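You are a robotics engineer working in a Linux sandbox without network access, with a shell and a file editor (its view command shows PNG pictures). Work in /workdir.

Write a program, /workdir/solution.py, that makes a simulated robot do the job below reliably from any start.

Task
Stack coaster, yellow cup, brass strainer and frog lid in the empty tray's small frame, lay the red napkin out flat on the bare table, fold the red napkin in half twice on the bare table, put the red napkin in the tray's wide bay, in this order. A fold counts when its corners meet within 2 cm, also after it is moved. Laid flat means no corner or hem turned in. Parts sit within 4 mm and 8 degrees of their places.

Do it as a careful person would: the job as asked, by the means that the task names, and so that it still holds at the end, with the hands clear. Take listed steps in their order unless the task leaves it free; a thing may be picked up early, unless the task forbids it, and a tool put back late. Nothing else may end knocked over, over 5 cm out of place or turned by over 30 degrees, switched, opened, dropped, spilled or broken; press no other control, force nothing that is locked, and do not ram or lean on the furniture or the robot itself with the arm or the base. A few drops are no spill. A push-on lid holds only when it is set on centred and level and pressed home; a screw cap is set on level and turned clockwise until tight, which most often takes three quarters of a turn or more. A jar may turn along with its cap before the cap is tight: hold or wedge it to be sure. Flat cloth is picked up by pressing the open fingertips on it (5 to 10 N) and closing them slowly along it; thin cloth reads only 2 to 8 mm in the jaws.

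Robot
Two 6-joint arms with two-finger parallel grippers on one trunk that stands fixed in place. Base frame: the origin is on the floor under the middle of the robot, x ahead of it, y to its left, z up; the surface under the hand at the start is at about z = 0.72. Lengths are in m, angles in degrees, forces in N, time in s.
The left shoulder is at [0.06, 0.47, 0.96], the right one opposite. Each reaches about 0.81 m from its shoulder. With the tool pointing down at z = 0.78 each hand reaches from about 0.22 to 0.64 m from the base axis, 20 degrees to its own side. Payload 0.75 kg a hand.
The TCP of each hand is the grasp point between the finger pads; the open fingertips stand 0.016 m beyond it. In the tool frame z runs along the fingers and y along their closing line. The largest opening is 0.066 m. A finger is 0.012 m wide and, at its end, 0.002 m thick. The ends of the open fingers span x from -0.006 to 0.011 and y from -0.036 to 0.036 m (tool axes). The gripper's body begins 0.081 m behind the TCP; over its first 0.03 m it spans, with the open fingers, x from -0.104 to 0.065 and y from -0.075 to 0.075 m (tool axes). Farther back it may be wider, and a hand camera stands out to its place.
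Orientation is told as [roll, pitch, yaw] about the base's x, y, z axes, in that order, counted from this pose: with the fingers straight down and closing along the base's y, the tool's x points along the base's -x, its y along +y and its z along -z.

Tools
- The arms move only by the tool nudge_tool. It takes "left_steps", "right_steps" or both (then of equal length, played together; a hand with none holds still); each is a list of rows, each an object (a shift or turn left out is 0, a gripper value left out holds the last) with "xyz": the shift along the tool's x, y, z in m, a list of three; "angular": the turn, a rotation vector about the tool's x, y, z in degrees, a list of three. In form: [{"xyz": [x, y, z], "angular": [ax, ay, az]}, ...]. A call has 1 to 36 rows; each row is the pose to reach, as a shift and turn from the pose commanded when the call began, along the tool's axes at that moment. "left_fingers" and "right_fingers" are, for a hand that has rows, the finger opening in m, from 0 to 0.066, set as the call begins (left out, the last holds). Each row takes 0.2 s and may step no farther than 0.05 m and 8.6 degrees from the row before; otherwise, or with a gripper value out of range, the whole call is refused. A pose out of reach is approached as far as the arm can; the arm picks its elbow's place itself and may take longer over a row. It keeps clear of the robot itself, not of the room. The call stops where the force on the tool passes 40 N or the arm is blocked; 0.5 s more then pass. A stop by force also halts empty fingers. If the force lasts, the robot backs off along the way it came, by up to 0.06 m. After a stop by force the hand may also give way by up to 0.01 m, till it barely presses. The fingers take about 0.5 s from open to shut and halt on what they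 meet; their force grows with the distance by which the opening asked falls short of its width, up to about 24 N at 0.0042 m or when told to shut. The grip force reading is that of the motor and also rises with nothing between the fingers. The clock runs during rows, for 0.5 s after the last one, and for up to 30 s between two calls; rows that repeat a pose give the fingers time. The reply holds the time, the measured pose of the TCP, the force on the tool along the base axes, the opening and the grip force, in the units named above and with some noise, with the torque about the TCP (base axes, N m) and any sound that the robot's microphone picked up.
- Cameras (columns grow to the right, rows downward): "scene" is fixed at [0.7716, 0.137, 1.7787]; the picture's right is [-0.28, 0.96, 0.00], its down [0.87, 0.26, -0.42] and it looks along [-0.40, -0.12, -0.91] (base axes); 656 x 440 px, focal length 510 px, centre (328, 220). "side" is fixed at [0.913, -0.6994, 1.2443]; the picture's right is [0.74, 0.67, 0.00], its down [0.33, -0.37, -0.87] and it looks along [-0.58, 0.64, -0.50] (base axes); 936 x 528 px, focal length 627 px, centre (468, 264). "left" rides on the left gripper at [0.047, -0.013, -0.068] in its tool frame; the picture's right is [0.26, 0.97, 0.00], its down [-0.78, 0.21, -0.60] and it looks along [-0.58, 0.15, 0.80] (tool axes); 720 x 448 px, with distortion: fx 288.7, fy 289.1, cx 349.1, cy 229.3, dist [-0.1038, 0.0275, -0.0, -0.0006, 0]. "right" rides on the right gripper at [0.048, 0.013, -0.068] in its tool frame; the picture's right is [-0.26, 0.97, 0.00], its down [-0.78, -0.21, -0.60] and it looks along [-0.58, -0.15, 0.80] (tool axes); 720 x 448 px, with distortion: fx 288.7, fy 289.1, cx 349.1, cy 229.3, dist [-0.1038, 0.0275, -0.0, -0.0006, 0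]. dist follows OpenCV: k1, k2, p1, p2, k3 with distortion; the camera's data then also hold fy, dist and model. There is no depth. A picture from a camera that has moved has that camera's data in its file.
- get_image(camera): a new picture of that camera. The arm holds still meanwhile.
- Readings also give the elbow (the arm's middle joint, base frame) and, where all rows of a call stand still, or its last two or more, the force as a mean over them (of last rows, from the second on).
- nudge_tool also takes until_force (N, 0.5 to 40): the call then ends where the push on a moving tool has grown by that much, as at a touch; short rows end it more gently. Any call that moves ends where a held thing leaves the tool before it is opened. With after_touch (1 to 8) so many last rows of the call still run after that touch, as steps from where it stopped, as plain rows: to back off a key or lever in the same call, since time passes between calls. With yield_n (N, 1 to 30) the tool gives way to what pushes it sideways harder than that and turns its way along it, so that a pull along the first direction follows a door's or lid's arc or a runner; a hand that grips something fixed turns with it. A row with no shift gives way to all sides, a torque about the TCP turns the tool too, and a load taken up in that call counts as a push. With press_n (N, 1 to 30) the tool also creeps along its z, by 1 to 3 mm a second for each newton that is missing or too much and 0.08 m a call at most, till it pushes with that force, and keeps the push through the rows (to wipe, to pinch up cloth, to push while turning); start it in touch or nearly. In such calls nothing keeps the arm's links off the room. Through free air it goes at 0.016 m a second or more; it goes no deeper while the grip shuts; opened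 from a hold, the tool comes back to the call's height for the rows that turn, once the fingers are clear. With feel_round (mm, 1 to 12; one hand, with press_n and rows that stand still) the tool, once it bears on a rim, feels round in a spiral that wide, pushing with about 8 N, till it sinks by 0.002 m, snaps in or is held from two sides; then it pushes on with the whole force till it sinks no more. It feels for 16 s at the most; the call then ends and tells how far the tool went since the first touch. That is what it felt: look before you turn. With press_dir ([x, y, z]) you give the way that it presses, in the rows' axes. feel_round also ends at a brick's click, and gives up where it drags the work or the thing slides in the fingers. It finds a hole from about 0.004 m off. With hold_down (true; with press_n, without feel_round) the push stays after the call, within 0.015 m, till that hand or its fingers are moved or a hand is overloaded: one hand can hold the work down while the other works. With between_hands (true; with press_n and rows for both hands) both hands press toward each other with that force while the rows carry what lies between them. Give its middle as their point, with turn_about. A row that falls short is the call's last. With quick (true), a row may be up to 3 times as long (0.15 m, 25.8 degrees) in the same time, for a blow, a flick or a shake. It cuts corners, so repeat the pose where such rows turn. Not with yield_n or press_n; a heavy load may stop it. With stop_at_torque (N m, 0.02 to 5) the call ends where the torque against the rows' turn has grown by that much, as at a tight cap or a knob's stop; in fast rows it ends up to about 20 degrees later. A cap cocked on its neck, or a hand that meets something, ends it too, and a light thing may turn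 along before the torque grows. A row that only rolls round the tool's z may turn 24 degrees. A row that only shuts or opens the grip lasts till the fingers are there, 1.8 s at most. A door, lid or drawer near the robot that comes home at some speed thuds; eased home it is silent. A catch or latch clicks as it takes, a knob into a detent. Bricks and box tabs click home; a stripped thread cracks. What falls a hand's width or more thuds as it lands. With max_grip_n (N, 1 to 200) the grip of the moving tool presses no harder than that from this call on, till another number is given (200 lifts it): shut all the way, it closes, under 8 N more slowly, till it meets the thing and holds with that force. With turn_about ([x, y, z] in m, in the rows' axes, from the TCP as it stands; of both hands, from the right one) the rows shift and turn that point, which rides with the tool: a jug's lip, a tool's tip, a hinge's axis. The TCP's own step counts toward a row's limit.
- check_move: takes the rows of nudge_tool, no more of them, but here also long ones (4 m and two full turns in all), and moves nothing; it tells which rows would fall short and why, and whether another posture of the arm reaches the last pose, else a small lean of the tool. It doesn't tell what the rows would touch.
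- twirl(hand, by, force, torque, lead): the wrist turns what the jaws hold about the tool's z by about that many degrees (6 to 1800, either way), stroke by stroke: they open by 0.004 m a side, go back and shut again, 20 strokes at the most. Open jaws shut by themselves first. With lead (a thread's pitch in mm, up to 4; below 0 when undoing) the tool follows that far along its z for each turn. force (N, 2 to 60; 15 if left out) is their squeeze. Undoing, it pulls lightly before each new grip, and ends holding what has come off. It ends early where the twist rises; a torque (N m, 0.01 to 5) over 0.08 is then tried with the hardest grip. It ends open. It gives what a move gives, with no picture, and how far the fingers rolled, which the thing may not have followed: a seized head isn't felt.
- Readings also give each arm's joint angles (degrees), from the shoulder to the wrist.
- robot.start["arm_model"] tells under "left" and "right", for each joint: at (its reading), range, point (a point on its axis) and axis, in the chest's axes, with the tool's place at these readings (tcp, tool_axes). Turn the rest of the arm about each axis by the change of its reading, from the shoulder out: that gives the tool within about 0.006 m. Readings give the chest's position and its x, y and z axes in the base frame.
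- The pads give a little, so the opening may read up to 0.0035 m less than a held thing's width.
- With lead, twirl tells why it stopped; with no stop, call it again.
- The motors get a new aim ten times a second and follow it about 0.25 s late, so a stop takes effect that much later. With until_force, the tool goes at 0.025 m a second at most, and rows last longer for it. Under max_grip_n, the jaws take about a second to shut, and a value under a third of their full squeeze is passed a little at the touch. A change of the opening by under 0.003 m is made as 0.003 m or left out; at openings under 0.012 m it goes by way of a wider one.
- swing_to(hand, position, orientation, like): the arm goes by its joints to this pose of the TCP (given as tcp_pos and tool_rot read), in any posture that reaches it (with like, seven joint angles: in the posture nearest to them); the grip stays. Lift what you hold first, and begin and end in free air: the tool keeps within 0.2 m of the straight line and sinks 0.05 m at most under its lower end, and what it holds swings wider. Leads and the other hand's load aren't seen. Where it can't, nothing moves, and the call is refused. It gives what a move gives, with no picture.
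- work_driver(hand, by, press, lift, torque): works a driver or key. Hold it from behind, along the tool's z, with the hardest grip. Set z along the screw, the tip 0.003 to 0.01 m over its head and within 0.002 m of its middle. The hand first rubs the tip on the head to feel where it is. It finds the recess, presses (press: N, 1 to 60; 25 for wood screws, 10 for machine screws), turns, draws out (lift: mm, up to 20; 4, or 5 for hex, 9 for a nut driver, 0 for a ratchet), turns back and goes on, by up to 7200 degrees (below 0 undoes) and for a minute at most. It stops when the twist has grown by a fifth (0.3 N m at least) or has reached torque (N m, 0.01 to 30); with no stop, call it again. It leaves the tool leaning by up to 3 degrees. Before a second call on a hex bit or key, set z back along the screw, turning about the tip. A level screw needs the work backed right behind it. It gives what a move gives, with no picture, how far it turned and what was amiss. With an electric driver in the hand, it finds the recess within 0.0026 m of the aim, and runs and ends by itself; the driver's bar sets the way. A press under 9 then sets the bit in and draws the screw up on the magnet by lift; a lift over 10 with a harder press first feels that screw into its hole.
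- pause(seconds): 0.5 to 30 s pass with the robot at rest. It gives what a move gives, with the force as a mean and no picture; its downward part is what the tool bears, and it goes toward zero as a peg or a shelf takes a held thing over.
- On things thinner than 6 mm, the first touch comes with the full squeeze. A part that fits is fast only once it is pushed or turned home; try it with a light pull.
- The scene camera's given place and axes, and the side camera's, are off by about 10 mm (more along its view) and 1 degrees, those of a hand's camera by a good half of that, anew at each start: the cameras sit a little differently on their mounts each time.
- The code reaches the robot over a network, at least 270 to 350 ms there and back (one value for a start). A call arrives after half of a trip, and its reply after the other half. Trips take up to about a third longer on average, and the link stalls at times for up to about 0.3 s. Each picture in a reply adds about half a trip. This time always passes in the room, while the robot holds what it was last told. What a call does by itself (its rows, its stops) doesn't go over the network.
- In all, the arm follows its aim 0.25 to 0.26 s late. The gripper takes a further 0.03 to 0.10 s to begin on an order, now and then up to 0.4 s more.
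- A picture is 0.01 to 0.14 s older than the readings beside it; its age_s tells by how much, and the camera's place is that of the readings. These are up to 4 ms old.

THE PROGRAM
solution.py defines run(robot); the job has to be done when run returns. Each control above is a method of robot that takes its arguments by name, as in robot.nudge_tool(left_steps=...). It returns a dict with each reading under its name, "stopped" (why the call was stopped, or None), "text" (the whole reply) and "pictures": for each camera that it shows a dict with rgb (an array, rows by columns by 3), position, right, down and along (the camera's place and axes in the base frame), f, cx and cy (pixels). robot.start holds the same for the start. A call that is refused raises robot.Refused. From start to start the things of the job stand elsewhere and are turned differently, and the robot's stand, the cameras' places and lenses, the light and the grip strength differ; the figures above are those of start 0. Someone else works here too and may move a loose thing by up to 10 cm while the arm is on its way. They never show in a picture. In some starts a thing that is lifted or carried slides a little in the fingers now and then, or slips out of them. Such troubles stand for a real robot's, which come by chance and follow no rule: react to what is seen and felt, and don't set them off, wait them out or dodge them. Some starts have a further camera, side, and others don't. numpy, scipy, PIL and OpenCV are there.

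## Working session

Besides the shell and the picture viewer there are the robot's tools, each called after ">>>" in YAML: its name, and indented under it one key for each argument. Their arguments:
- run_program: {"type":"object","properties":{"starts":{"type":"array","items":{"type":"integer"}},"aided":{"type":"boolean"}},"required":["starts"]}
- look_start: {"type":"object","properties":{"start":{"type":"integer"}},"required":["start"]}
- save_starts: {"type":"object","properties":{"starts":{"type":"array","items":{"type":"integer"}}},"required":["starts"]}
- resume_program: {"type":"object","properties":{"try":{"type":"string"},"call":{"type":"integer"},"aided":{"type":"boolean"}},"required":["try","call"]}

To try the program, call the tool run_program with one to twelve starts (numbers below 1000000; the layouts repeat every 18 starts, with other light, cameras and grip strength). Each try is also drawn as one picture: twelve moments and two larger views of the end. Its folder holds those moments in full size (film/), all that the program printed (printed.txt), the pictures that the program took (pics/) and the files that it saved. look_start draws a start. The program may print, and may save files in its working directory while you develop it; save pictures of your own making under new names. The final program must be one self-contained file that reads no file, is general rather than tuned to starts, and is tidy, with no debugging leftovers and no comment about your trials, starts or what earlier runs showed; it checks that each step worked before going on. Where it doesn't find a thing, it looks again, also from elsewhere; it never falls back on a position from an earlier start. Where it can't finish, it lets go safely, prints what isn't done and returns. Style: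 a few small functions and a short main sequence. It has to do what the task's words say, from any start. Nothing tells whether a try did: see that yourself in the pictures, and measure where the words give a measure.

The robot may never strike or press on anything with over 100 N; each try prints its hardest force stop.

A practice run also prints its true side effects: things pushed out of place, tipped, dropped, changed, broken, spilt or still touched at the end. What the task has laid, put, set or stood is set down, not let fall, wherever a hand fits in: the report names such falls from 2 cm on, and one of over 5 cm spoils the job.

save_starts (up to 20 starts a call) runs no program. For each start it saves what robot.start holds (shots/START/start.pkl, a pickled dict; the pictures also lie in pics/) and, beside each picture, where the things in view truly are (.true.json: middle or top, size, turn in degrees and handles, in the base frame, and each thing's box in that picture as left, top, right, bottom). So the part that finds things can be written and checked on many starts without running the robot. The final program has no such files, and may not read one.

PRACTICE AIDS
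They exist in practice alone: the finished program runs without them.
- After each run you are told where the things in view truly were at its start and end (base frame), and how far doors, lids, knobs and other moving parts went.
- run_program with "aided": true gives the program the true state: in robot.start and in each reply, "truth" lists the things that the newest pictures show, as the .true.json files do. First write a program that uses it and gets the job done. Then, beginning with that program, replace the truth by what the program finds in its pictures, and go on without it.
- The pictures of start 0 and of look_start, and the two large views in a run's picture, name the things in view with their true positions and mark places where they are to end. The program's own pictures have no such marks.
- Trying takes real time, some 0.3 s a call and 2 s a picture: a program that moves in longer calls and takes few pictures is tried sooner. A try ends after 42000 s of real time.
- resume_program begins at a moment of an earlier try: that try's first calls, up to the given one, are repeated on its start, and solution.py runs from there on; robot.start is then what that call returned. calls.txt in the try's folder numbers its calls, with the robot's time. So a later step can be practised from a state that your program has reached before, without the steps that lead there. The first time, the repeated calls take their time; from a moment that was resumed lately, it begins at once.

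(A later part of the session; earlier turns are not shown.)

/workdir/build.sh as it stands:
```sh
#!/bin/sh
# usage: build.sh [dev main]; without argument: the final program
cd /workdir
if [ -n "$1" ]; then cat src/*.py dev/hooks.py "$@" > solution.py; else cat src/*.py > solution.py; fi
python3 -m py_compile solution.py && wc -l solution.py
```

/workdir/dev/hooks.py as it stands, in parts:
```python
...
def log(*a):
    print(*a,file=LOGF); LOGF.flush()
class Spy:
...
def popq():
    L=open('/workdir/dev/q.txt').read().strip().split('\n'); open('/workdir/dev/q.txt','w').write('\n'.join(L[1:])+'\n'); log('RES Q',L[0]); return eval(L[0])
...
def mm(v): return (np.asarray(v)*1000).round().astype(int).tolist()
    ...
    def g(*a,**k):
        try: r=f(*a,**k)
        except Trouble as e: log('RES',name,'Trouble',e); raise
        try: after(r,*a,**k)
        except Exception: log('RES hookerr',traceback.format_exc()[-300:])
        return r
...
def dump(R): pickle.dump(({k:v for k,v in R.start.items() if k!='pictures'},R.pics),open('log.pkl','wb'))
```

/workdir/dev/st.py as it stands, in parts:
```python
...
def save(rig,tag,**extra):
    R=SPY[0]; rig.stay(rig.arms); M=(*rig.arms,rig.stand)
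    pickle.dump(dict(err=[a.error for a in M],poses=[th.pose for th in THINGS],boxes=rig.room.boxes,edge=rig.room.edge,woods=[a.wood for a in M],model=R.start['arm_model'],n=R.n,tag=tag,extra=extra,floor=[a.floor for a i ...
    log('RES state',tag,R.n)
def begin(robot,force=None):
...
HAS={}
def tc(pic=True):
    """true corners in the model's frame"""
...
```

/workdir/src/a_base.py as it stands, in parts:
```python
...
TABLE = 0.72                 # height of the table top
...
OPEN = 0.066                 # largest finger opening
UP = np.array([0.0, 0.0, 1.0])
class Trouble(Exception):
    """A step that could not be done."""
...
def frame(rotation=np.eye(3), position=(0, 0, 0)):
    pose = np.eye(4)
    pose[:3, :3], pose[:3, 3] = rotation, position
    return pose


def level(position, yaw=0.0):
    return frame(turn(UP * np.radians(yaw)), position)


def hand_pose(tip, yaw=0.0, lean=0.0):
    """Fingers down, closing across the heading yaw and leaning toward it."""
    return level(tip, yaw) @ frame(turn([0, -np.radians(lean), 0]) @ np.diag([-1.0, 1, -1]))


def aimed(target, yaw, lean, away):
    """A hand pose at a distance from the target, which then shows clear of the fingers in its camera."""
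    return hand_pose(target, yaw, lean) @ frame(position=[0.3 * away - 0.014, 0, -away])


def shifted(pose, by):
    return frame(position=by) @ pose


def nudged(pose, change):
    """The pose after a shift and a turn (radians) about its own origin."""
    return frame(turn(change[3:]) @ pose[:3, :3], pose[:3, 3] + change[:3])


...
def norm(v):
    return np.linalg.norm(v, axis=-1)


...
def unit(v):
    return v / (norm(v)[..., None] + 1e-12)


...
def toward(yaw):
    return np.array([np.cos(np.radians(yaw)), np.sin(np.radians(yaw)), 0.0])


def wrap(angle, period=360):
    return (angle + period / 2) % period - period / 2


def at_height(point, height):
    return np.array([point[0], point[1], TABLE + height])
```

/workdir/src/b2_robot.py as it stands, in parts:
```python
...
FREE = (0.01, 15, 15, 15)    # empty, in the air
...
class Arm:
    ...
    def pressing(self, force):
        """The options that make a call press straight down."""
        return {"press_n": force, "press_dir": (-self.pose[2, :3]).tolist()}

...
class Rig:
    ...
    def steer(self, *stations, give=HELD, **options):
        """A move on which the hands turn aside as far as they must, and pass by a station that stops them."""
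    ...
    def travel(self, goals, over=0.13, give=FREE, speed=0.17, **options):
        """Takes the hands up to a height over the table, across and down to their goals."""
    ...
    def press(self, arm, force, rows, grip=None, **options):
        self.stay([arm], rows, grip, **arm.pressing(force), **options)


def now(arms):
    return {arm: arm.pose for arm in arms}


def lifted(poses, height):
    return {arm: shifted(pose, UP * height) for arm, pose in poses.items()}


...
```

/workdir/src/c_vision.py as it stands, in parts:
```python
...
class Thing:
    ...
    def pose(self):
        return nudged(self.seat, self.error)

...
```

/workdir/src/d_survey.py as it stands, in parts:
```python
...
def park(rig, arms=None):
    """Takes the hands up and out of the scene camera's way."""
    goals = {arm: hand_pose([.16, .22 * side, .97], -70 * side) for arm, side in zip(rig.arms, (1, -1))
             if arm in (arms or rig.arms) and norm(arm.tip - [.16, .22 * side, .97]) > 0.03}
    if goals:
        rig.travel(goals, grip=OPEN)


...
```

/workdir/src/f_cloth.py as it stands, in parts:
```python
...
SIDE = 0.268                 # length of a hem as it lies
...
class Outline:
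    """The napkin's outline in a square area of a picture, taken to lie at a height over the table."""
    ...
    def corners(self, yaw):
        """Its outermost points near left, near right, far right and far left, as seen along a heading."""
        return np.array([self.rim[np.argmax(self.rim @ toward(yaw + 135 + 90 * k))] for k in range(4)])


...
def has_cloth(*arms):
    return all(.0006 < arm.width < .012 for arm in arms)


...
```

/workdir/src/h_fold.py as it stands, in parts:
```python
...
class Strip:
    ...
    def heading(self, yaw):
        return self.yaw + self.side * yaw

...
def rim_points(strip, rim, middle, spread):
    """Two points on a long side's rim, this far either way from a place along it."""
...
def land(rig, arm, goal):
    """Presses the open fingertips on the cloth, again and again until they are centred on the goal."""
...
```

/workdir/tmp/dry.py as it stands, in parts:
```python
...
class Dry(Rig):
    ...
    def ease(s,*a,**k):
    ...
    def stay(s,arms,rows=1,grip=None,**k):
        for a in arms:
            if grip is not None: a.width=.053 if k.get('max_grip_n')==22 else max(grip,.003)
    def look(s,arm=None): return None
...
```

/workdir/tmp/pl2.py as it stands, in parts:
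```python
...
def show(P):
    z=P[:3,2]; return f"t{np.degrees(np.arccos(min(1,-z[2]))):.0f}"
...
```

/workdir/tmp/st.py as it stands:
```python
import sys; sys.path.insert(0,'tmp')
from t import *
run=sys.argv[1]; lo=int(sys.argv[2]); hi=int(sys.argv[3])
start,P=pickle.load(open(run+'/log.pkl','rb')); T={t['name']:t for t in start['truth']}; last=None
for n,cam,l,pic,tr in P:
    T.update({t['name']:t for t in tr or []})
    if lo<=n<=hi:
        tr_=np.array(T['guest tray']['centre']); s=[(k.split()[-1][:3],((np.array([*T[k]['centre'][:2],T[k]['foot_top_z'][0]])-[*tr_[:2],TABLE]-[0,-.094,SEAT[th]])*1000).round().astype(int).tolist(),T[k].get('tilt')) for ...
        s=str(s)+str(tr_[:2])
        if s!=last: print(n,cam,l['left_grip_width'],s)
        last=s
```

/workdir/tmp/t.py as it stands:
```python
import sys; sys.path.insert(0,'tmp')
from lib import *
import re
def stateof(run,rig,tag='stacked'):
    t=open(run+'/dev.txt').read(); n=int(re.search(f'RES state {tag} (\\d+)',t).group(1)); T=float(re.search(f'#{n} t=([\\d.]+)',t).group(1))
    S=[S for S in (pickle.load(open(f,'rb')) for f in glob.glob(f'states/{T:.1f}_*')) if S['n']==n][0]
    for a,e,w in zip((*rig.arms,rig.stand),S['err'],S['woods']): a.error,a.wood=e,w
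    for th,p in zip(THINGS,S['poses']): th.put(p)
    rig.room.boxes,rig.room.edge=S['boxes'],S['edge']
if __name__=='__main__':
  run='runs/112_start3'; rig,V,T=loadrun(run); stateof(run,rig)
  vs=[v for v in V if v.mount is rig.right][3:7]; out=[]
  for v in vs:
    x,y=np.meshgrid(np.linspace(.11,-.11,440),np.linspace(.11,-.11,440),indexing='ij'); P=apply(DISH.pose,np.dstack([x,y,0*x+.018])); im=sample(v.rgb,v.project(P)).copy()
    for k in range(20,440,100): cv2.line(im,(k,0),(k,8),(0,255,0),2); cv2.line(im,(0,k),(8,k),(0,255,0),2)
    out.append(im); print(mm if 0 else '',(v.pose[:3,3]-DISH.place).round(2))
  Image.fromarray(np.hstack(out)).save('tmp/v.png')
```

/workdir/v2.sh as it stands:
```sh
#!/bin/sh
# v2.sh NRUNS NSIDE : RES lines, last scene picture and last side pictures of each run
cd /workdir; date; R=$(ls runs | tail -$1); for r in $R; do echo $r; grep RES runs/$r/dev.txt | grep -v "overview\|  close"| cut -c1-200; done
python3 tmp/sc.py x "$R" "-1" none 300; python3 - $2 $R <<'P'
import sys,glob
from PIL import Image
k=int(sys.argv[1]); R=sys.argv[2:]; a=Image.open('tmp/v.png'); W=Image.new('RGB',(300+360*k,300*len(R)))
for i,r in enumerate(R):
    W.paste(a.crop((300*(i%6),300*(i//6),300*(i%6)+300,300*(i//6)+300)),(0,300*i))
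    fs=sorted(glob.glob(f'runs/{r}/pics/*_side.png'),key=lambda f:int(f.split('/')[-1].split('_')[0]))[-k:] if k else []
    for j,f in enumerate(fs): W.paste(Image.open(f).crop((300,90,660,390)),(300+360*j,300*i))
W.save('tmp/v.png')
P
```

View /workdir/tmp/v.png

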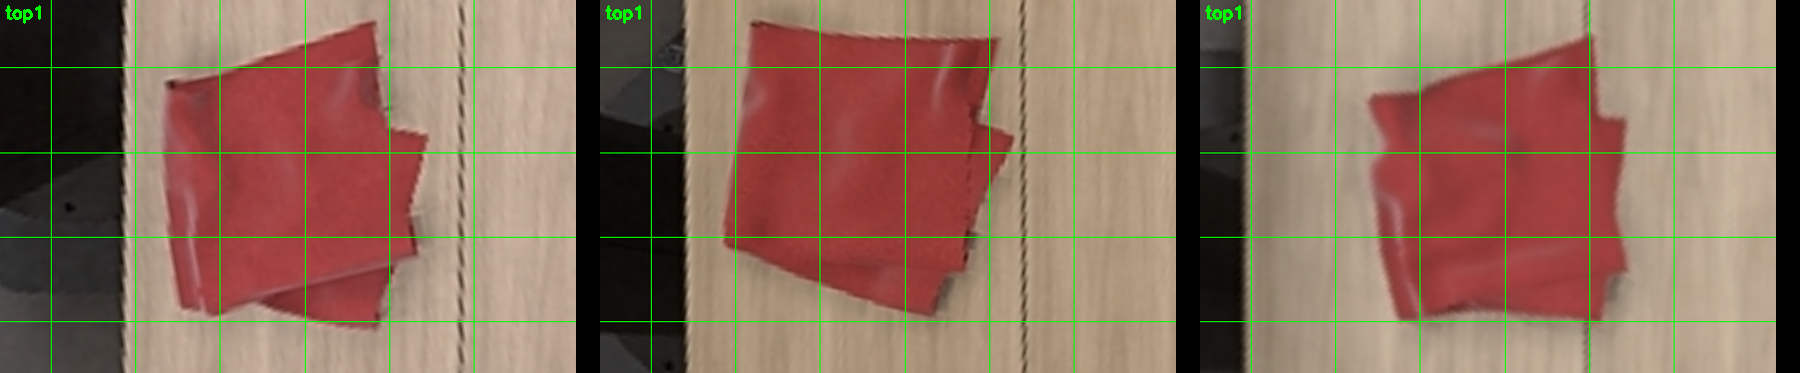

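```bash
cd /workdir && cat src/d_survey.py; cat tmp/dry2.py | head -60
```

```text
# ---------------------------------------------------------------- the survey

def park(rig, arms=None):
    """Takes the hands up and out of the scene camera's way."""
    goals = {arm: hand_pose([.16, .22 * side, .97], -70 * side) for arm, side in zip(rig.arms, (1, -1))
             if arm in (arms or rig.arms) and norm(arm.tip - [.16, .22 * side, .97]) > 0.03}
    if goals:
        rig.travel(goals, grip=OPEN)


def find_crate(view):
    """The corner of the tall yellow crate that is nearest to the work, or None."""
    red, yellow, light = np.moveaxis(view.tints - view.mount.wood, -1, 0)
    labels, _ = ndimage.label(ndimage.binary_opening((yellow - 1.5 * red + light.clip(0) / 2 > .4) & (view.clear > 0)))
    sizes = np.bincount(labels[labels > 0], minlength=1)
    if sizes.max() < 1200:
        return None
    pixels = np.argwhere(labels == sizes.argmax())[:, ::-1]
    rim, foot = (np.percentile(view.ground(pixels, height), 0.2, axis=0) for height in (0.31, 0))
    return np.maximum(rim, foot - 0.012)


def find_edge(view):
    """How far ahead the table begins."""
    points = grid([TRAY.place[0] - .17, DISH.place[1] + .13], TRAY.place - [.085, .15, 0], .003)
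    tints = np.median(view.from_above(points)[0], 1) * [3, 3, 1]
    return points[1 + norm(tints[2:] - tints[:-2]).argmax(), 0, 0] + .005


def mark(room, *things):
    """Tells the room where these things stand."""
    for thing in things:
        top = thing.hull[:, 2].max() + (0.025 if thing is LID else 0.002)
        room.put(thing.name, thing.place + UP * top / 2, [*thing.half, top / 2], thing.yaw)


def furnish(room, view, margin):
    """Tells the room where the table's edge, the tray, the dish and the crate are."""
    room.edge = find_edge(view)
    mark(room, TRAY, DISH)
    corner = find_crate(view)
    if corner is not None:
        room.put("crate", at_height(corner + 0.2, 0.155), np.array([.2, .2, .155]) + margin)


def find_parts(view, parts, low, high):
    """Puts each part where it matches best and no other has been found. Returns those found."""
    view, found = copy.copy(view), []
    view.clear = view.clear.copy()
    for part in parts:
        pose, score = part.spot(view, low, high)
        if score > 0.55:
            part.put(pose)
            found.append(part)
            cv2.fillConvexPoly(view.clear, cv2.convexHull(view.project(apply(pose, part.hull)).astype(np.int32)), 0)
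    return found


def first_look(rig):
    """Finds all things roughly in the scene picture."""
    for attempt in range(3):
        view = rig.look()
        missing = []
        for thing, low, high in ((TRAY, [.2, 0], [.65, .6]), (DISH, [.2, -.6], [.75, 0])):
            pose, score = thing.spot(view, low, high, cell=0.004)
            thing.put(pose)
            missing += [thing] * bool(score < 0.45)
        found = find_parts(view, PARTS, [TRAY.place[0] - .14, DISH.place[1] + .13], TRAY.place + [.35, .02, 0])
        missing += [part for part in PARTS if part not in found]
        if not missing:
            return view
    raise Trouble("cannot find the " + ", ".join(thing.name for thing in missing))


def tour(rig):
    """Pictures of the things from both hands, in many postures."""
    near = sorted((part.place for part in PARTS), key=lambda place: norm(place - rig.right.shoulder))
    tray, dish, middle = TRAY.place, DISH.place, (near[0] + near[1]) / 2
    stops = [((tray, 0, 0, .24), (near[0], 30, 35, .2)),
             ((tray, 35, 0, .15), (middle, 70, 40, .14)),
             ((tray - [0, .06, 0], -20, 15, .1), (near[0], 120, 20, .12)),
             ((tray, -70, -10, .17), (dish, 90, 15, .15)),
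             ((near[2], -30, 35, .16), (dish, 0, 0, .2)),
             ((middle, -100, 30, .13), (dish, -45, 15, .11)),
             ((near[0], -30, 15, .11), (dish, 20, -20, .13))]
    views = []
    for stop in stops:
        rig.travel({arm: aimed(*aim) for arm, aim in zip(rig.arms, stop)}, over=0.09)
        views += [rig.look(arm) for arm in rig.arms]
    return views


def fingertips(arm, views):
    """A term that ties a hand's camera to its open fingertips, which are dark in all its pictures."""
    view = views[0]
    light = np.sort([view.rgb.max(2) for view in views], 0)[-2]
    dark = np.argwhere(ndimage.binary_opening(light < 0.6 * np.exp(arm.wood[2]), np.ones((2, 2))))[:, ::-1]
    tips = np.array([[.006, side * (view.width / 2 + .0005), 0] for side in (-1, 1)])

    def pixels(points):
        return view.project(apply(view.hand, points))

    near = [dark[norm(dark - pixel) < 60] for pixel in pixels(tips)]
    if not all(map(len, near)):
        raise Trouble(f"cannot see the {arm.side} fingertips")
    found = [part[np.argmax(part @ way)] for part, way in zip(near, pixels(tips * [1, .97, 1] + UP * .002) - pixels(tips))]
    return lambda: np.repeat(pixels(tips) - found, 25), arm


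def sighting(thing, view):
    """A term that ties a thing to where its colour shows in a picture, or None."""
    if not view.shows(thing.place, 0.55):
        return None
    pose, score = thing.spot(view, thing.place - .06, thing.place + .06, cell=0.004, yaw=thing.yaw)
    pixel = view.project(pose[:3, 3] + UP * thing.height)
    return (lambda: view.project(thing.place + UP * thing.height) - pixel, view.mount, thing) if score > 0.6 else None


def calibrate(rig, views):
    """Finds the errors of the arms and the cameras, together with the places of the things."""
    unknowns = [*rig.arms, rig.stand, *THINGS]
    tips = [fingertips(arm, [view for view in views if view.mount is arm]) for arm in rig.arms]
    adjust(tips, unknowns, 5)
    sightings = [term for view in views for thing in THINGS if (term := sighting(thing, view))]
    for scale in (12, 5, 2, 2):
        adjust(tips + sightings, unknowns, scale)
    for reach in (16, 16, 12, 12, 10, 8, 8, 6, 6, 5, 4, 4, 3, 3):
        edges = [thing.edges(view, reach) for view in views for thing in THINGS if view.shows(thing.place, 0.55)]
        adjust(tips + [term for term, _ in edges], unknowns, max(reach / 4, 0.6), rounds=2)
    return np.mean([share for _, share in edges])


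def survey(rig):
    """Finds all things and calibrates the arms and the cameras on them."""
    for attempt in range(2):
        park(rig)
        scene = first_look(rig)
        furnish(rig.room, scene, 0.035)
        if calibrate(rig, [scene, *tour(rig)]) > 0.45:
            return furnish(rig.room, scene, 0.003)
    raise Trouble("the cameras do not agree on where the things are")


def look_over(rig):
    """A scene picture with the hands out of the way. Finds the tray and the dish again if they have moved."""
    park(rig)
    view = rig.look()
    for thing in (TRAY, DISH):
        pose, score = thing.spot(view, thing.place - .12, thing.place + .12, cell=0.004)
        if score > 0.45 and norm(pose[:3, 3] - thing.place) > .015:
            thing.put(pose)
            thing.fit([view])
            mark(rig.room, thing)
    return view
import sys; sys.path.insert(0,'tmp')
from dry import *
import lib
lib.HAS={}; lib.mm=lambda v:v; lib.save=lambda *a,**k:None
def close_ups(rig,corners,width):
    rig.travel({arm: aimed(at_height(tip, 0), yaw, -5, .08) for arm, (tip, yaw) in corners.items()}, over=.1, grip=width); return corners
lib.close_ups=close_ups; lib.lower_corners=lambda rig,g,w:np.array(g)
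class FO:
    def __init__(s,view,mid,half,h=0): s.rim=s.pts(mid); s.real=np.ones(len(s.rim),bool); s.area=.01
lib.Outline=FO
def rect(o,a,b):
    t=np.linspace(0,1,250)[:,None]; return np.vstack([o+a*t,o+a+b*t,o+b+a*t,o+b*t])
for n in map(int,sys.argv[1:] or range(18)):
    r=Dry(n); o=[]
    def step(name,f,*a):
        try: v=f(r,*a); o.append(name+' '+r.stat()); return v
        except Trouble as e: o.append(name+' !!'+str(e)[:12]+r.stat()); raise
    try:
        for p in PARTS: p.put(seat(p))
        mark(r.room,*PARTS); park(r); site=lay_site(r.room); C=np.array([site+[-.012,.134,0],site+[-.012,-.134,0]])
        pinch_corners(r,{r.left:(C[0],-45),r.right:(C[1],45)}); r.reset()
        step('spread',spread,site); let_go(r,r.arms); park(r); r.reset()
        st=plan_strip(r); r.reset(); lib.plan_strip=lambda r:st; O,Cr=st.arms(r); o.append(f"[{st.origin[0]:.2f},{st.origin[1]:.2f},{st.yaw:.0f},{st.side}]"+str([int(1000*norm((st.at(*p)-a.shoulder)[:2])) for a,*p in ((O,.255,-.15),(O,.255,-.014),(O,.134,.08),(Cr,.014,.055),(Cr,.014,-.014),(Cr,.134,-.226))])); st=step('f1',fold_once,C)
        FO.pts=lambda s,m:rect(st.origin,st.along*SIDE,-st.across*.13)
        sd=step('see',long_side,st,-1,SIDE/2); step('iron',press_crease,st,rim_points(st,sd,SIDE/2,.08))
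        sd=[step('mid',middle_of,st,k) for k in (-1,1)][::-1]; g=step('f2',fold_again,st,sd)
        FO.pts=lambda s,m:rect(g,np.array([-.13,0,0]),np.array([0,-.13*st.side,0]))
        step('gather',gather,g,45*st.side); step('stow',stow,g,45*st.side)
    except Trouble as e: pass
    print(n,' | '.join(o))
```

```bash
cd /workdir && grep -H "RES state" runs/131_*/dev.txt | sed 's/.dev.txt:RES state//' | awk '{a[$1]=a[$1]" "$2":"$3} END{for(k in a) print k,a[k]}' | sort; grep -H "RES laid" runs/131_*/dev.txt runs/128_start0/dev.txt runs/130_start9/dev.txt | cut -c1-230
```

```text
runs/131_start36  stacked:135 laid:182 once:215 once:241 twice:272 even:289 stowed:309
runs/131_start37  stacked:212 laid:260 once:294 once:324 twice:352 even:369 stowed:390
runs/131_start38  stacked:138 laid:185 once:217 once:240
runs/131_start39  stacked:194 laid:268
runs/131_start40  stacked:129
runs/131_start41  stacked:135 laid:198 once:230 once:260 twice:288 even:305 stowed:326
runs/131_start42  stacked:131 laid:180 once:212 once:242 twice:273 even:291 stowed:312
runs/131_start47  stacked:133
runs/131_start48  stacked:186
runs/131_start52  stacked:148 laid:210 once:242 once:273 twice:301 even:317 stowed:337
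runs/131_start53  stacked:132 laid:179 once:211 once:241 twice:269 even:286 stowed:307
runs/131_start36/dev.txt:RES laid [268, 251, 252, 268] [359, 374] true [270. 257. 260. 272.] [384. 365.] (0.89, 0.737) [[-2, -7], [4, 0], [-4, -1], [-5, -5]]
runs/131_start37/dev.txt:RES laid [269, 251, 250, 271] [364, 372] true [272. 265. 261. 275.] [388. 371.] (0.94, 0.734) [[0, -7], [10, 8], [-1, 2], [-3, -2]]
runs/131_start38/dev.txt:RES laid [272, 259, 265, 268] [374, 378] true [274. 262. 267. 273.] [383. 378.] (0.94, 0.731) [[-3, -3], [-1, 0], [-3, 2], [-4, -3]]
runs/131_start39/dev.txt:RES laid [264, 257, 259, 268] [375, 366] true [261. 263. 272. 261.] [375. 373.] (0.94, 0.739) [[-7, -4], [4, 0], [0, 3], [-3, -1]]
runs/131_start41/dev.txt:RES laid [257, 261, 275, 269] [380, 370] true [264. 279. 272. 257.] [382. 376.] (0.93, 0.738) [[1, -5], [8, -1], [4, 1], [1, -2]]
runs/131_start42/dev.txt:RES laid [270, 263, 248, 272] [364, 380] true [276. 270. 254. 276.] [390. 371.] (0.91, 0.742) [[3, -5], [6, 2], [0, 2], [-3, -1]]
runs/131_start52/dev.txt:RES laid [266, 254, 264, 270] [378, 367] true [262. 269. 274. 272.] [385. 376.] (0.95, 0.731) [[4, -4], [-1, 4], [-6, -4], [-2, -8]]
runs/131_start53/dev.txt:RES laid [268, 245, 263, 273] [365, 377] true [271. 255. 268. 275.] [385. 370.] (0.89, 0.736) [[-1, -7], [3, 4], [-3, 0], [-4, -2]]
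runs/128_start0/dev.txt:RES laid [260, 257, 256, 270] [365, 372] true [268. 270. 265. 274.] [386. 376.] (0.95, 0.733) [[4, -8], [6, 4], [-4, -1], [-4, -5]]
runs/130_start9/dev.txt:RES laid [261, 263, 263, 273] [366, 383] true [270. 267. 266. 276.] [388. 375.] (0.93, 0.731) [[3, -5], [-1, -1], [-4, -1], [-5, -3]]
```

```bash
cd /workdir && cat > dev/t1.py <<'E'
# ---- tent folds (dev)
class Sheet:
    """A frame in the middle of the lying napkin: along the length that is to be halved, and across it to the left."""
    def __init__(self, middle, yaw, width):
        self.middle, self.yaw, self.width = at_height(middle, 0), yaw, width
        self.along, self.across = toward(yaw), toward(yaw + 90)
    def at(self, along, across, height=0.0):
        return self.middle + self.along * along + self.across * across + UP * height
    def local(self, points):
        return (points - self.middle) @ np.c_[self.along, self.across]

def side_rim(rig, sheet, arms, along, height=.003):
    """The rims of the sheet's long sides in its frame, as the hands on those sides see them."""
    signs = {arm: 1 if arm is rig.left else -1 for arm in arms}
    rig.travel({arm: aimed(sheet.at(along, sign * (sheet.width / 2 - .01)), sheet.yaw - 90 * sign, 0, .09) for arm, sign in signs.items()}, over=.07, grip=.06)
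    rims = {}
    for arm, sign in signs.items():
        outline = Outline(rig.look(arm), sheet.at(along, sign * (sheet.width / 2 - .03)), .1, height)
        rim = sheet.local(outline.rim[outline.real])
        rims[arm] = rim[sign * rim[:, 1] > sheet.width / 2 - .04]
    return rims

def middles(rig, sheet, arms, bias=0):
    near, far, between_ = (side_rim(rig, sheet, arms, along) for along in (.015 - SIDE / 2, SIDE / 2 - .015, 0))
    out = {}
    for arm in arms:
        sign = 1 if arm is rig.left else -1
        ends = [max(rim[arm], key=lambda point: point @ [way, .3 * sign], default=[0])[0] for rim, way in ((near, -1), (far, 1))]
        c = tc(False); log('RES ends', arm.side[0], mm(ends), sorted(mm(sheet.local(p)) + mm([p[2] - TABLE]) for p in c if sign * sheet.local(p)[1] > 0))
        out[arm] = rim_points(sheet, between_[arm], np.mean(ends) + bias, .027)
    return out

def side_pose(sign, points, inset, lean):
    inward = heading(points[1] - points[0]) - 90 * sign
    return hand_pose(points.mean(0) + toward(inward) * inset, inward, lean) @ frame(position=[-.011, 0, 0])

def pinch_sides(rig, goals, width, force=8):
    rig.travel(lifted(goals, .04), over=.06, grip=width, max_grip_n=200)
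    P['f'] = force
    for arm in goals:
        land(rig, arm, goals[arm])
    log('RES landed', [(mm((arm.tip - g[:3, 3]) @ g[:3, :3]), show(arm.pose)) for arm, g in goals.items()])
    for w in [w for w in (.04, .02) if w < width - .005] + [0]:
        for arm in goals if P.get('seq') else [None]:
            if arm: rig.press(arm, force, 2 if w else 1, grip=w)
            else: rig.stay(rig.arms, 2 if w else 1, grip=w, **rig.left.pressing(force))
    return has_cloth(*goals)

RIDGE = (0.001, 20, 6, 3)
def carried(held, place, yaw, tilt):
    left, right = (pose[:3, 3] for pose in held.values())
    start = level(at_height((left + right) / 2, 0), heading(left - right) - 90)
    moved = {arm: level(place, yaw) @ np.linalg.inv(start) @ pose for arm, pose in held.items()}
    return {arm: nudged(pose, np.r_[0, 0, 0, -toward(yaw + 90) * np.radians(tilt)]) for arm, pose in moved.items()}

def draw_down(rig, end, yaw, way, dbg=None):
    held = now(rig.arms)
    rig.steer(lifted(held, .05), lifted(held, way[0][1] - .01), speed=0.08, give=RIDGE)
    if dbg: dbg('up')
    st = [carried(held, end + toward(yaw) * a + UP * h, yaw, t) for a, h, t in way]
    turn_ = wrap(yaw - heading(held[rig.left][:3, 3] - held[rig.right][:3, 3]) + 90)
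    mid0 = (rig.left.tip + rig.right.tip) / 2; mid1 = end + toward(yaw) * way[0][0] + UP * way[0][1]
    rig.steer(*[carried(held, mid0 + (mid1 - mid0) * s, yaw - turn_ * (1 - s), way[0][2] * s) for s in (.25, .5, .75, 1)], st[1], speed=0.1, give=RIDGE)
    if dbg: dbg('over')
    rig.steer(*st[2:], speed=0.06, give=RIDGE)
    if dbg: dbg('down')
    rig.stay(rig.arms, grip=.025)
    rig.steer({arm: shifted(arm.pose, UP * .03 - toward(yaw) * .012) for arm in rig.arms}, speed=0.05)
    rig.steer(lifted(now(rig.arms), .05), give=FREE)
WAY = [(.22, .15, 10), (.22, .125, 10), (.165, .095, 10), (.11, .08, 15), (.055, .055, 25), (0, .02, 35)]

def tent1(rig, corners):
    sheet = Sheet(corners.mean(0), heading(corners[2] + corners[3] - corners[0] - corners[1]), SIDE)
    c = tc(); s = sheet.local(c); o = [int(np.argmax(s @ w)) for w in ((-1, 1), (1, 1), (-1, -1), (1, -1))]; HAS['o1'] = o
    mids = middles(rig, sheet, rig.arms, P.get('b1', 0))
    goals = {arm: side_pose(sign, mids[arm], P.get('in1', .012), P.get('lean1', 15)) for arm, sign in zip(rig.arms, (1, -1))}
    (goals,), strain = rig.ease([goals], (0, 0, 15, 2), OPEN)
    if not pinch_sides(rig, goals, P.get('w1', .04)): raise Trouble('pinch1')
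    c = tc(); log('RES pinch1', [a.width for a in rig.arms], [mm(sheet.local(c[i]) - sheet.local(a.tip)) for i, a in zip(o, (rig.left, rig.left, rig.right, rig.right))])
    yaw = P.get('phi', 0); end = at_height([max(rig.room.edge + .03 + .135 * abs(np.sin(np.radians(yaw))), P.get('x1', .32)), corners.mean(0)[1] - .06 * np.sin(np.radians(yaw))], 0)
    def dbg(n):
        c = tc(); fr = Sheet((rig.left.tip + rig.right.tip) / 2, heading(rig.left.tip - rig.right.tip) - 90, 0)
        log('RES ', n, mm([norm(rig.left.tip - rig.right.tip)]), [mm(fr.local(c[i])) + mm([c[i][2] - TABLE]) for i in o], [show(a.pose) for a in rig.arms])
    draw_down(rig, end, yaw, P.get('way1', WAY), dbg if P.get('dbg') else None)
    c = tc(); R3 = level([0, 0, 0], yaw)[:3, :3]
    log('RES F1 T-B left', mm((c[o[1]] - c[o[0]]) @ R3), 'right', mm((c[o[3]] - c[o[2]]) @ R3), 'B', mm((c[o[0]] - end) @ R3), mm((c[o[2]] - end) @ R3))
    return end, yaw
E
cat > dev/x20.py <<'E'
def run(robot):
    P.update(popq()); R,rig,tag,X=begin(robot,P.get('force'))
    try:
        if tag=='laid':
            X['end'],X['phi']=tent1(rig,X['corners']); X['o1']=HAS['o1']; park(rig); rig.look(); tag='t1'; save(rig,tag,**X)
    except Trouble as e: log('RES Trouble',e); tc()
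    except Exception: log('RES Error',traceback.format_exc()[-600:])
    dump(R)
E
./build.sh dev/st.py dev/t1.py dev/x20.py; printf 'dict(dbg=1)\ndict()\ndict()\n' > dev/q.txt
```

```text
1823 solution.py
```

>>> resume_program:
  try: "runs/128_start0"
  call: 173
  aided: true

```text
start 0: the program ran to its end; ended at 406 s after 42 calls; force stops 0; side effects: none; picture: runs/132_start0/film.png
truly, at the start (base frame, m): wooden coaster middle [0.597, 0.286, 0.728], turned 164.0 degrees; yellow guest cup middle [0.587, 0.156, 0.745], turned 103.0 degrees; brass strainer middle [0.428, 0.124, 0.736], turned 94.0 degrees; frog lid middle [0.366, 0.035, 0.737], turned -45.0 degrees; red napkin middle [0.399, -0.296, 0.738], its own corners [[0.318, -0.228, 0.749], [0.323, -0.365, 0.748], [0.481, -0.365, 0.725], [0.466, -0.215, 0.73]], 31% lying open; bare table top [0.493, 0.04, 0.72], turned -90.0 degrees; tray's wide bay top [0.385, 0.364, 0.726], turned -90.0 degrees; guest tray middle [0.385, 0.32, 0.728], turned -90.0 degrees; bamboo dish middle [0.401, -0.297, 0.731], turned -86.0 degrees; spare wooden slat middle [0.692, 0.385, 0.886], turned -90.0 degrees; white-rimmed tasting cup middle [0.795, 0.153, 0.754], turned -160.0 degrees
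truly, at the end (base frame, m): wooden coaster middle [0.385, 0.226, 0.734], turned -90.0 degrees; yellow guest cup middle [0.384, 0.225, 0.765], turned 76.0 degrees; brass strainer middle [0.385, 0.225, 0.784], turned 100.0 degrees; frog lid middle [0.384, 0.224, 0.811], turned -6.0 degrees; red napkin middle [0.389, -0.003, 0.724], its own corners [[0.452, 0.144, 0.731], [0.45, 0.134, 0.727], [0.442, -0.145, 0.722], [0.449, -0.134, 0.726]], 49% lying open; bare table top [0.493, 0.04, 0.72], turned -90.0 degrees; tray's wide bay top [0.385, 0.364, 0.726], turned -90.0 degrees; guest tray middle [0.385, 0.32, 0.728], turned -90.0 degrees; bamboo dish middle [0.402, -0.297, 0.731], turned -86.0 degrees
```

```bash
cd /workdir && ./v2.sh 1 4
```

```text
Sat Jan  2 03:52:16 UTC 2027
132_start0
RES Q dict(dbg=1)
RES ends l [-128, 136] [[-131, 137, 1], [137, 140, 5]]
RES ends r [-133, 128] [[-136, -133, 5], [129, -134, 2]]
RES landed [([-1, 0, 1], 'hd-88 t16>-87'), ([2, -1, 3], 'hd-267 t15>92')]
RES pinch1 [0.0024, 0.0022] [[-116, 36], [123, 41], [-119, -24], [121, -17]]
RES  up [229] [[8, 141, 9], [22, 149, 8], [-7, -136, 9], [4, -126, 7]] ['hd-89 t15>-89', 'hd-267 t15>93']
RES  over [219] [[10, 140, 7], [22, 148, 5], [11, -130, 9], [18, -125, 9]] ['hd-91 t20>-58', 'hd-270 t20>57']
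RES  down [216] [[121, 141, 7], [123, 150, 11], [114, -139, 2], [121, -129, 6]] ['hd-94 t25>-27', 'hd-268 t32>20']
RES F1 T-B left [2, 10, 4] right [7, 11, 4] B [126, 140, 7] [118, -139, 2]
RES state t1 215
```

View /workdir/tmp/v.png

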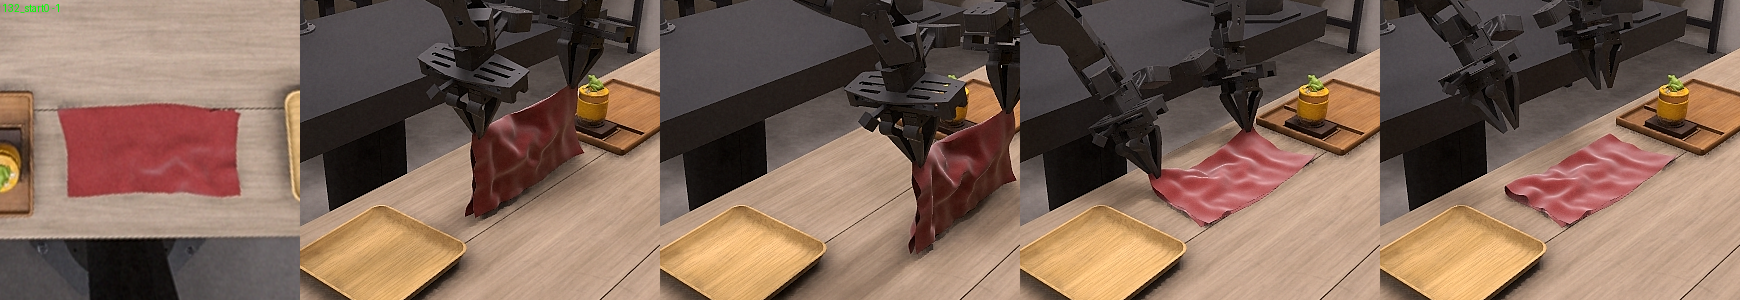

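```bash
cd /workdir
python3 - <<'E'
import re
s=open('/workdir/dev/t1.py').read()
s=s.replace("""    held = now(rig.arms)
    rig.steer(lifted(held, .05)""","""    apart = unit(rig.left.tip - rig.right.tip) * P.get('pull', .004)
    held = {arm: shifted(arm.pose, apart * sign) for arm, sign in zip(rig.arms, (1, -1))}
    rig.steer(lifted(held, .05)""")
open('/workdir/dev/t1.py','w').write(s)
E
./build.sh dev/st.py dev/t1.py dev/x20.py; printf 'dict(dbg=1)\ndict(dbg=1)\ndict(dbg=1)\ndict(dbg=1)\n' > dev/q.txt
```

```text
1824 solution.py
```

>>> resume_program:
  try: "runs/131_start36"
  call: 182
  aided: true

```text
start 36: the program ran to its end; ended at 395 s after 42 calls; force stops 1, the hardest at 40 N; side effects: none; picture: runs/133_start36/film.png
truly, at the start (base frame, m): wooden coaster middle [0.597, 0.286, 0.728], turned 164.0 degrees; yellow guest cup middle [0.587, 0.156, 0.745], turned 103.0 degrees; brass strainer middle [0.428, 0.124, 0.736], turned 94.0 degrees; frog lid middle [0.366, 0.035, 0.737], turned -45.0 degrees; red napkin middle [0.399, -0.296, 0.738], its own corners [[0.318, -0.228, 0.749], [0.323, -0.365, 0.748], [0.481, -0.365, 0.725], [0.466, -0.215, 0.73]], 31% lying open; bare table top [0.493, 0.04, 0.72], turned -90.0 degrees; tray's wide bay top [0.385, 0.364, 0.726], turned -90.0 degrees; bamboo dish middle [0.401, -0.297, 0.731], turned -86.0 degrees; purple-banded tea cup middle [0.665, 0.535, 0.876], turned 171.0 degrees; wood-grain tea cup middle [0.711, 0.613, 0.87], turned 170.0 degrees; loop-handled frog bowl middle [0.711, 0.683, 0.835], turned -167.0 degrees
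truly, at the end (base frame, m): wooden coaster middle [0.386, 0.225, 0.734], turned -90.0 degrees; yellow guest cup middle [0.386, 0.225, 0.765], turned 65.0 degrees; brass strainer middle [0.386, 0.226, 0.784], turned 99.0 degrees; frog lid middle [0.386, 0.226, 0.811], turned 6.0 degrees; red napkin middle [0.38, -0.005, 0.724], its own corners [[0.448, 0.143, 0.723], [0.433, 0.129, 0.721], [0.441, -0.143, 0.721], [0.446, -0.134, 0.725]], 49% lying open; bare table top [0.493, 0.04, 0.72], turned -90.0 degrees; tray's wide bay top [0.385, 0.364, 0.726], turned -90.0 degrees; guest tray middle [0.385, 0.32, 0.728], turned -90.0 degrees; bamboo dish middle [0.402, -0.297, 0.731], turned -86.0 degrees
```

>>> resume_program:
  try: "runs/131_start42"
  call: 180
  aided: true

```text
start 42: the program ran to its end; ended at 422 s after 42 calls; force stops 2, the hardest at 42 N; side effects: none; picture: runs/134_start42/film.png
truly, at the start (base frame, m): wooden coaster middle [0.521, 0.301, 0.728], turned -104.0 degrees; yellow guest cup middle [0.517, 0.064, 0.745], turned 151.0 degrees; brass strainer middle [0.365, 0.107, 0.736], turned -150.0 degrees; frog lid middle [0.296, 0.016, 0.737], turned 139.0 degrees; red napkin middle [0.418, -0.284, 0.738], its own corners [[0.331, -0.224, 0.749], [0.35, -0.361, 0.748], [0.507, -0.345, 0.725], [0.477, -0.197, 0.73]], 31% lying open; bare table top [0.443, 0.04, 0.72], turned -90.0 degrees; tray's wide bay top [0.335, 0.364, 0.726], turned -90.0 degrees; bamboo dish middle [0.421, -0.285, 0.731], turned -80.0 degrees; guest tray middle [0.335, 0.32, 0.728], turned -90.0 degrees; spare wooden slat middle [0.642, 0.385, 0.886], turned -90.0 degrees
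truly, at the end (base frame, m): wooden coaster middle [0.336, 0.222, 0.734], turned -90.0 degrees; yellow guest cup middle [0.335, 0.221, 0.765], turned 120.0 degrees; brass strainer middle [0.337, 0.222, 0.784], turned -147.0 degrees; frog lid middle [0.337, 0.221, 0.811], turned -160.0 degrees; red napkin middle [0.377, -0.01, 0.724], its own corners [[0.449, 0.14, 0.726], [0.447, 0.116, 0.722], [0.417, -0.163, 0.722], [0.437, -0.133, 0.727]], 50% lying open; bare table top [0.443, 0.04, 0.72], turned -90.0 degrees; tray's wide bay top [0.335, 0.359, 0.726], turned -90.0 degrees; guest tray middle [0.335, 0.315, 0.728], turned -90.0 degrees; bamboo dish middle [0.421, -0.285, 0.731], turned -80.0 degrees
truly, parts that move: tea scale tare button slides from 0 (shut) to 2 (open) mm: -0 at the start, -0 to -0 on the way, -0 at the end
```

>>> resume_program:
  try: "runs/131_start53"
  call: 179
  aided: true

```text
start 53: the program ran to its end; ended at 411 s after 51 calls; force stops 0; side effects: none; picture: runs/135_start53/film.png
truly, at the start (base frame, m): wooden coaster middle [0.534, 0.303, 0.728], turned 107.0 degrees; yellow guest cup middle [0.534, 0.176, 0.745], turned 163.0 degrees; brass strainer middle [0.458, 0.067, 0.736], turned 55.0 degrees; frog lid middle [0.287, 0.162, 0.737], turned -83.0 degrees; red napkin middle [0.323, -0.311, 0.738], its own corners [[0.264, -0.223, 0.749], [0.231, -0.357, 0.748], [0.383, -0.4, 0.725], [0.41, -0.252, 0.73]], 31% lying open; bare table top [0.443, 0.09, 0.72], turned -90.0 degrees; tray's wide bay top [0.335, 0.414, 0.726], turned -90.0 degrees; bamboo dish middle [0.325, -0.312, 0.731], turned -102.0 degrees; guest tray middle [0.335, 0.37, 0.728], turned -90.0 degrees; spare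 wooden slat middle [0.642, 0.435, 0.886], turned -90.0 degrees
truly, at the end (base frame, m): wooden coaster middle [0.336, 0.274, 0.734], turned 90.0 degrees; yellow guest cup middle [0.337, 0.274, 0.765], turned 157.0 degrees; brass strainer middle [0.338, 0.276, 0.784], turned 66.0 degrees; frog lid middle [0.338, 0.277, 0.811], turned -40.0 degrees; red napkin middle [0.376, 0.006, 0.724], its own corners [[0.439, 0.152, 0.736], [0.437, 0.141, 0.728], [0.44, -0.132, 0.721], [0.442, -0.126, 0.726]], 50% lying open; bare table top [0.443, 0.09, 0.72], turned -90.0 degrees; tray's wide bay top [0.335, 0.414, 0.726], turned -90.0 degrees; bamboo dish middle [0.326, -0.312, 0.731], turned -102.0 degrees; guest tray middle [0.335, 0.37, 0.728], turned -90.0 degrees
truly, parts that move: tea scale tare button slides from 0 (shut) to 2 (open) mm: -0 at the start, -0 to -0 on the way, -0 at the end
```

>>> resume_program:
  try: "runs/131_start38"
  call: 185
  aided: true

```text
start 38: the program ran to its end; ended at 418 s after 39 calls; force stops 0; side effects: none; picture: runs/136_start38/film.png
truly, at the start (base frame, m): wooden coaster middle [0.743, 0.305, 0.728], turned 52.0 degrees; yellow guest cup middle [0.667, 0.168, 0.745], turned 3.0 degrees; brass strainer middle [0.491, 0.064, 0.736], turned -88.0 degrees; frog lid middle [0.484, 0.175, 0.737], turned -159.0 degrees; red napkin middle [0.527, -0.272, 0.738], its own corners [[0.443, -0.208, 0.749], [0.455, -0.345, 0.748], [0.613, -0.337, 0.725], [0.591, -0.188, 0.73]], 31% lying open; bare table top [0.593, 0.09, 0.72], turned -90.0 degrees; tray's wide bay top [0.485, 0.414, 0.726], turned -90.0 degrees; guest tray middle [0.485, 0.37, 0.728], turned -90.0 degrees; bamboo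 dish middle [0.53, -0.273, 0.731], turned -83.0 degrees
truly, at the end (base frame, m): wooden coaster middle [0.486, 0.276, 0.734], turned 90.0 degrees; yellow guest cup middle [0.486, 0.276, 0.765], turned -14.0 degrees; brass strainer middle [0.486, 0.276, 0.784], turned -69.0 degrees; frog lid middle [0.487, 0.276, 0.811], turned 153.0 degrees; red napkin middle [0.441, 0.024, 0.723], its own corners [[0.51, 0.17, 0.726], [0.501, 0.163, 0.721], [0.501, -0.111, 0.721], [0.507, -0.107, 0.73]], 50% lying open; bare table top [0.593, 0.09, 0.72], turned -90.0 degrees; tray's wide bay top [0.485, 0.414, 0.726], turned -90.0 degrees; guest tray middle [0.485, 0.37, 0.728], turned -90.0 degrees
```

```bash
cd /workdir && ./v2.sh 4 4; grep -h -B1 "force\b.*40\|stopped\|passed" runs/13[34]_*/dev.txt | grep -v "mean force" | cut -c1-300 | head
```

```text
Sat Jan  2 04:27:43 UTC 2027
133_start36
RES Q dict(dbg=1)
RES ends l [-129, 141] [[-126, 132, 1], [144, 138, 4]]
RES ends r [-135, 123] [[-135, -125, 5], [125, -133, 2]]
RES landed [([0, 1, 1], 'hd-88 t16>-86'), ([-1, 0, 3], 'hd-268 t16>90')]
RES pinch1 [0.0025, 0.0021] [[-117, 37], [124, 44], [-120, -26], [122, -23]]
RES  up [229] [[-7, 134, 13], [27, 151, 10], [0, -133, 6], [6, -120, 7]] ['hd-88 t15>-88', 'hd-269 t15>92']
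RES  over [219] [[0, 132, 12], [19, 152, 11], [11, -132, 5], [19, -118, 7]] ['hd-91 t20>-59', 'hd90 t20>58']
RES  down [217] [[110, 140, 1], [123, 155, 3], [119, -133, 2], [123, -124, 5]] ['hd-93 t31>-23', 'hd-268 t27>23']
RES F1 T-B left [15, 14, 2] right [5, 9, 4] B [113, 139, 1] [121, -133, 1]
RES state t1 224
134_start42
RES Q dict(dbg=1)
RES ends l [-131, 144] [[-132, 136, 4], [144, 137, 5]]
RES ends r [-135, 118] [[-136, -134, 7], [118, -138, 6]]
RES landed [([0, 1, 1], 'hd-91 t16>-90'), ([0, 1, 3], 'hd81 t16>80')]
RES pinch1 [0.0023, 0.002] [[-117, 34], [126, 36], [-111, -48], [99, -43]]
RES  up [213] [[-5, 120, 5], [19, 141, 6], [9, -155, 30], [8, -120, 13]] ['hd-92 t15>-93', 'hd81 t15>82']
RES  over [207] [[-13, 118, 5], [18, 141, 6], [17, -155, 30], [15, -119, 16]] ['hd-89 t20>-56', 'hd82 t21>52']
RES  down [206] [[124, 120, 2], [125, 145, 6], [95, -159, 3], [114, -129, 7]] ['hd-92 t35>-21', 'hd84 t38>19']
RES F1 T-B left [2, 24, 4] right [20, 30, 5] B [127, 120, 2] [97, -159, 2]
RES state t1 222
135_start53
RES Q dict(dbg=1)
RES ends l [-128, 142] [[-128, 129, 1], [142, 138, 6]]
RES ends r [-139, 125] [[-138, -126, 11], [130, -137, 2]]
RES landed [([-2, 0, 1], 'hd-86 t16>-84'), ([-1, 1, 4], 'hd-270 t15>90')]
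RES pinch1 [0.0022, 0.004] [[-116, 35], [123, 41], [-114, -28], [126, -27]]
RES  up [230] [[2, 134, 7], [17, 147, 9], [-6, -135, 5], [2, -128, 5]] ['hd-86 t15>-88', 'hd90 t15>90']
RES  over [219] [[0, 131, 4], [19, 147, 8], [2, -134, 5], [10, -128, 6]] ['hd-87 t20>-56', 'hd89 t20>55']
RES  down [225] [[121, 137, 7], [123, 149, 14], [123, -137, 1], [125, -131, 6]] ['hd-89 t17>-57', 'hd-269 t37>18']
RES F1 T-B left [2, 11, 8] right [2, 6, 5] B [123, 137, 8] [126, -136, 1]
RES state t1 230
136_start38
RES Q dict(dbg=1)
RES ends l [-131, 141] [[-132, 133, 5], [142, 137, 5]]
RES ends r [-131, 134] [[-133, -130, 11], [134, -136, 5]]
RES landed [([0, -1, 1], 'hd-89 t15>-87'), ([2, 1, 2], 'hd-266 t15>93')]
RES pinch1 [0.0024, 0.0022] [[-120, 34], [122, 39], [-119, -25], [120, -22]]
RES  up [231] [[3, 140, 8], [19, 150, 7], [-6, -129, 2], [14, -126, 1]] ['hd-89 t15>-89', 'hd-266 t15>94']
RES  over [225] [[2, 137, 7], [23, 147, 8], [4, -132, 5], [18, -128, 7]] ['hd-92 t22>-47', 'hd-270 t28>38']
RES  down [225] [[115, 140, 1], [124, 147, 5], [114, -134, 1], [120, -130, 10]] ['hd-93 t20>-45', 'hd-268 t28>28']
RES F1 T-B left [9, 7, 5] right [6, 4, 9] B [118, 140, 1] [118, -134, 1]
RES state t1 224
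```

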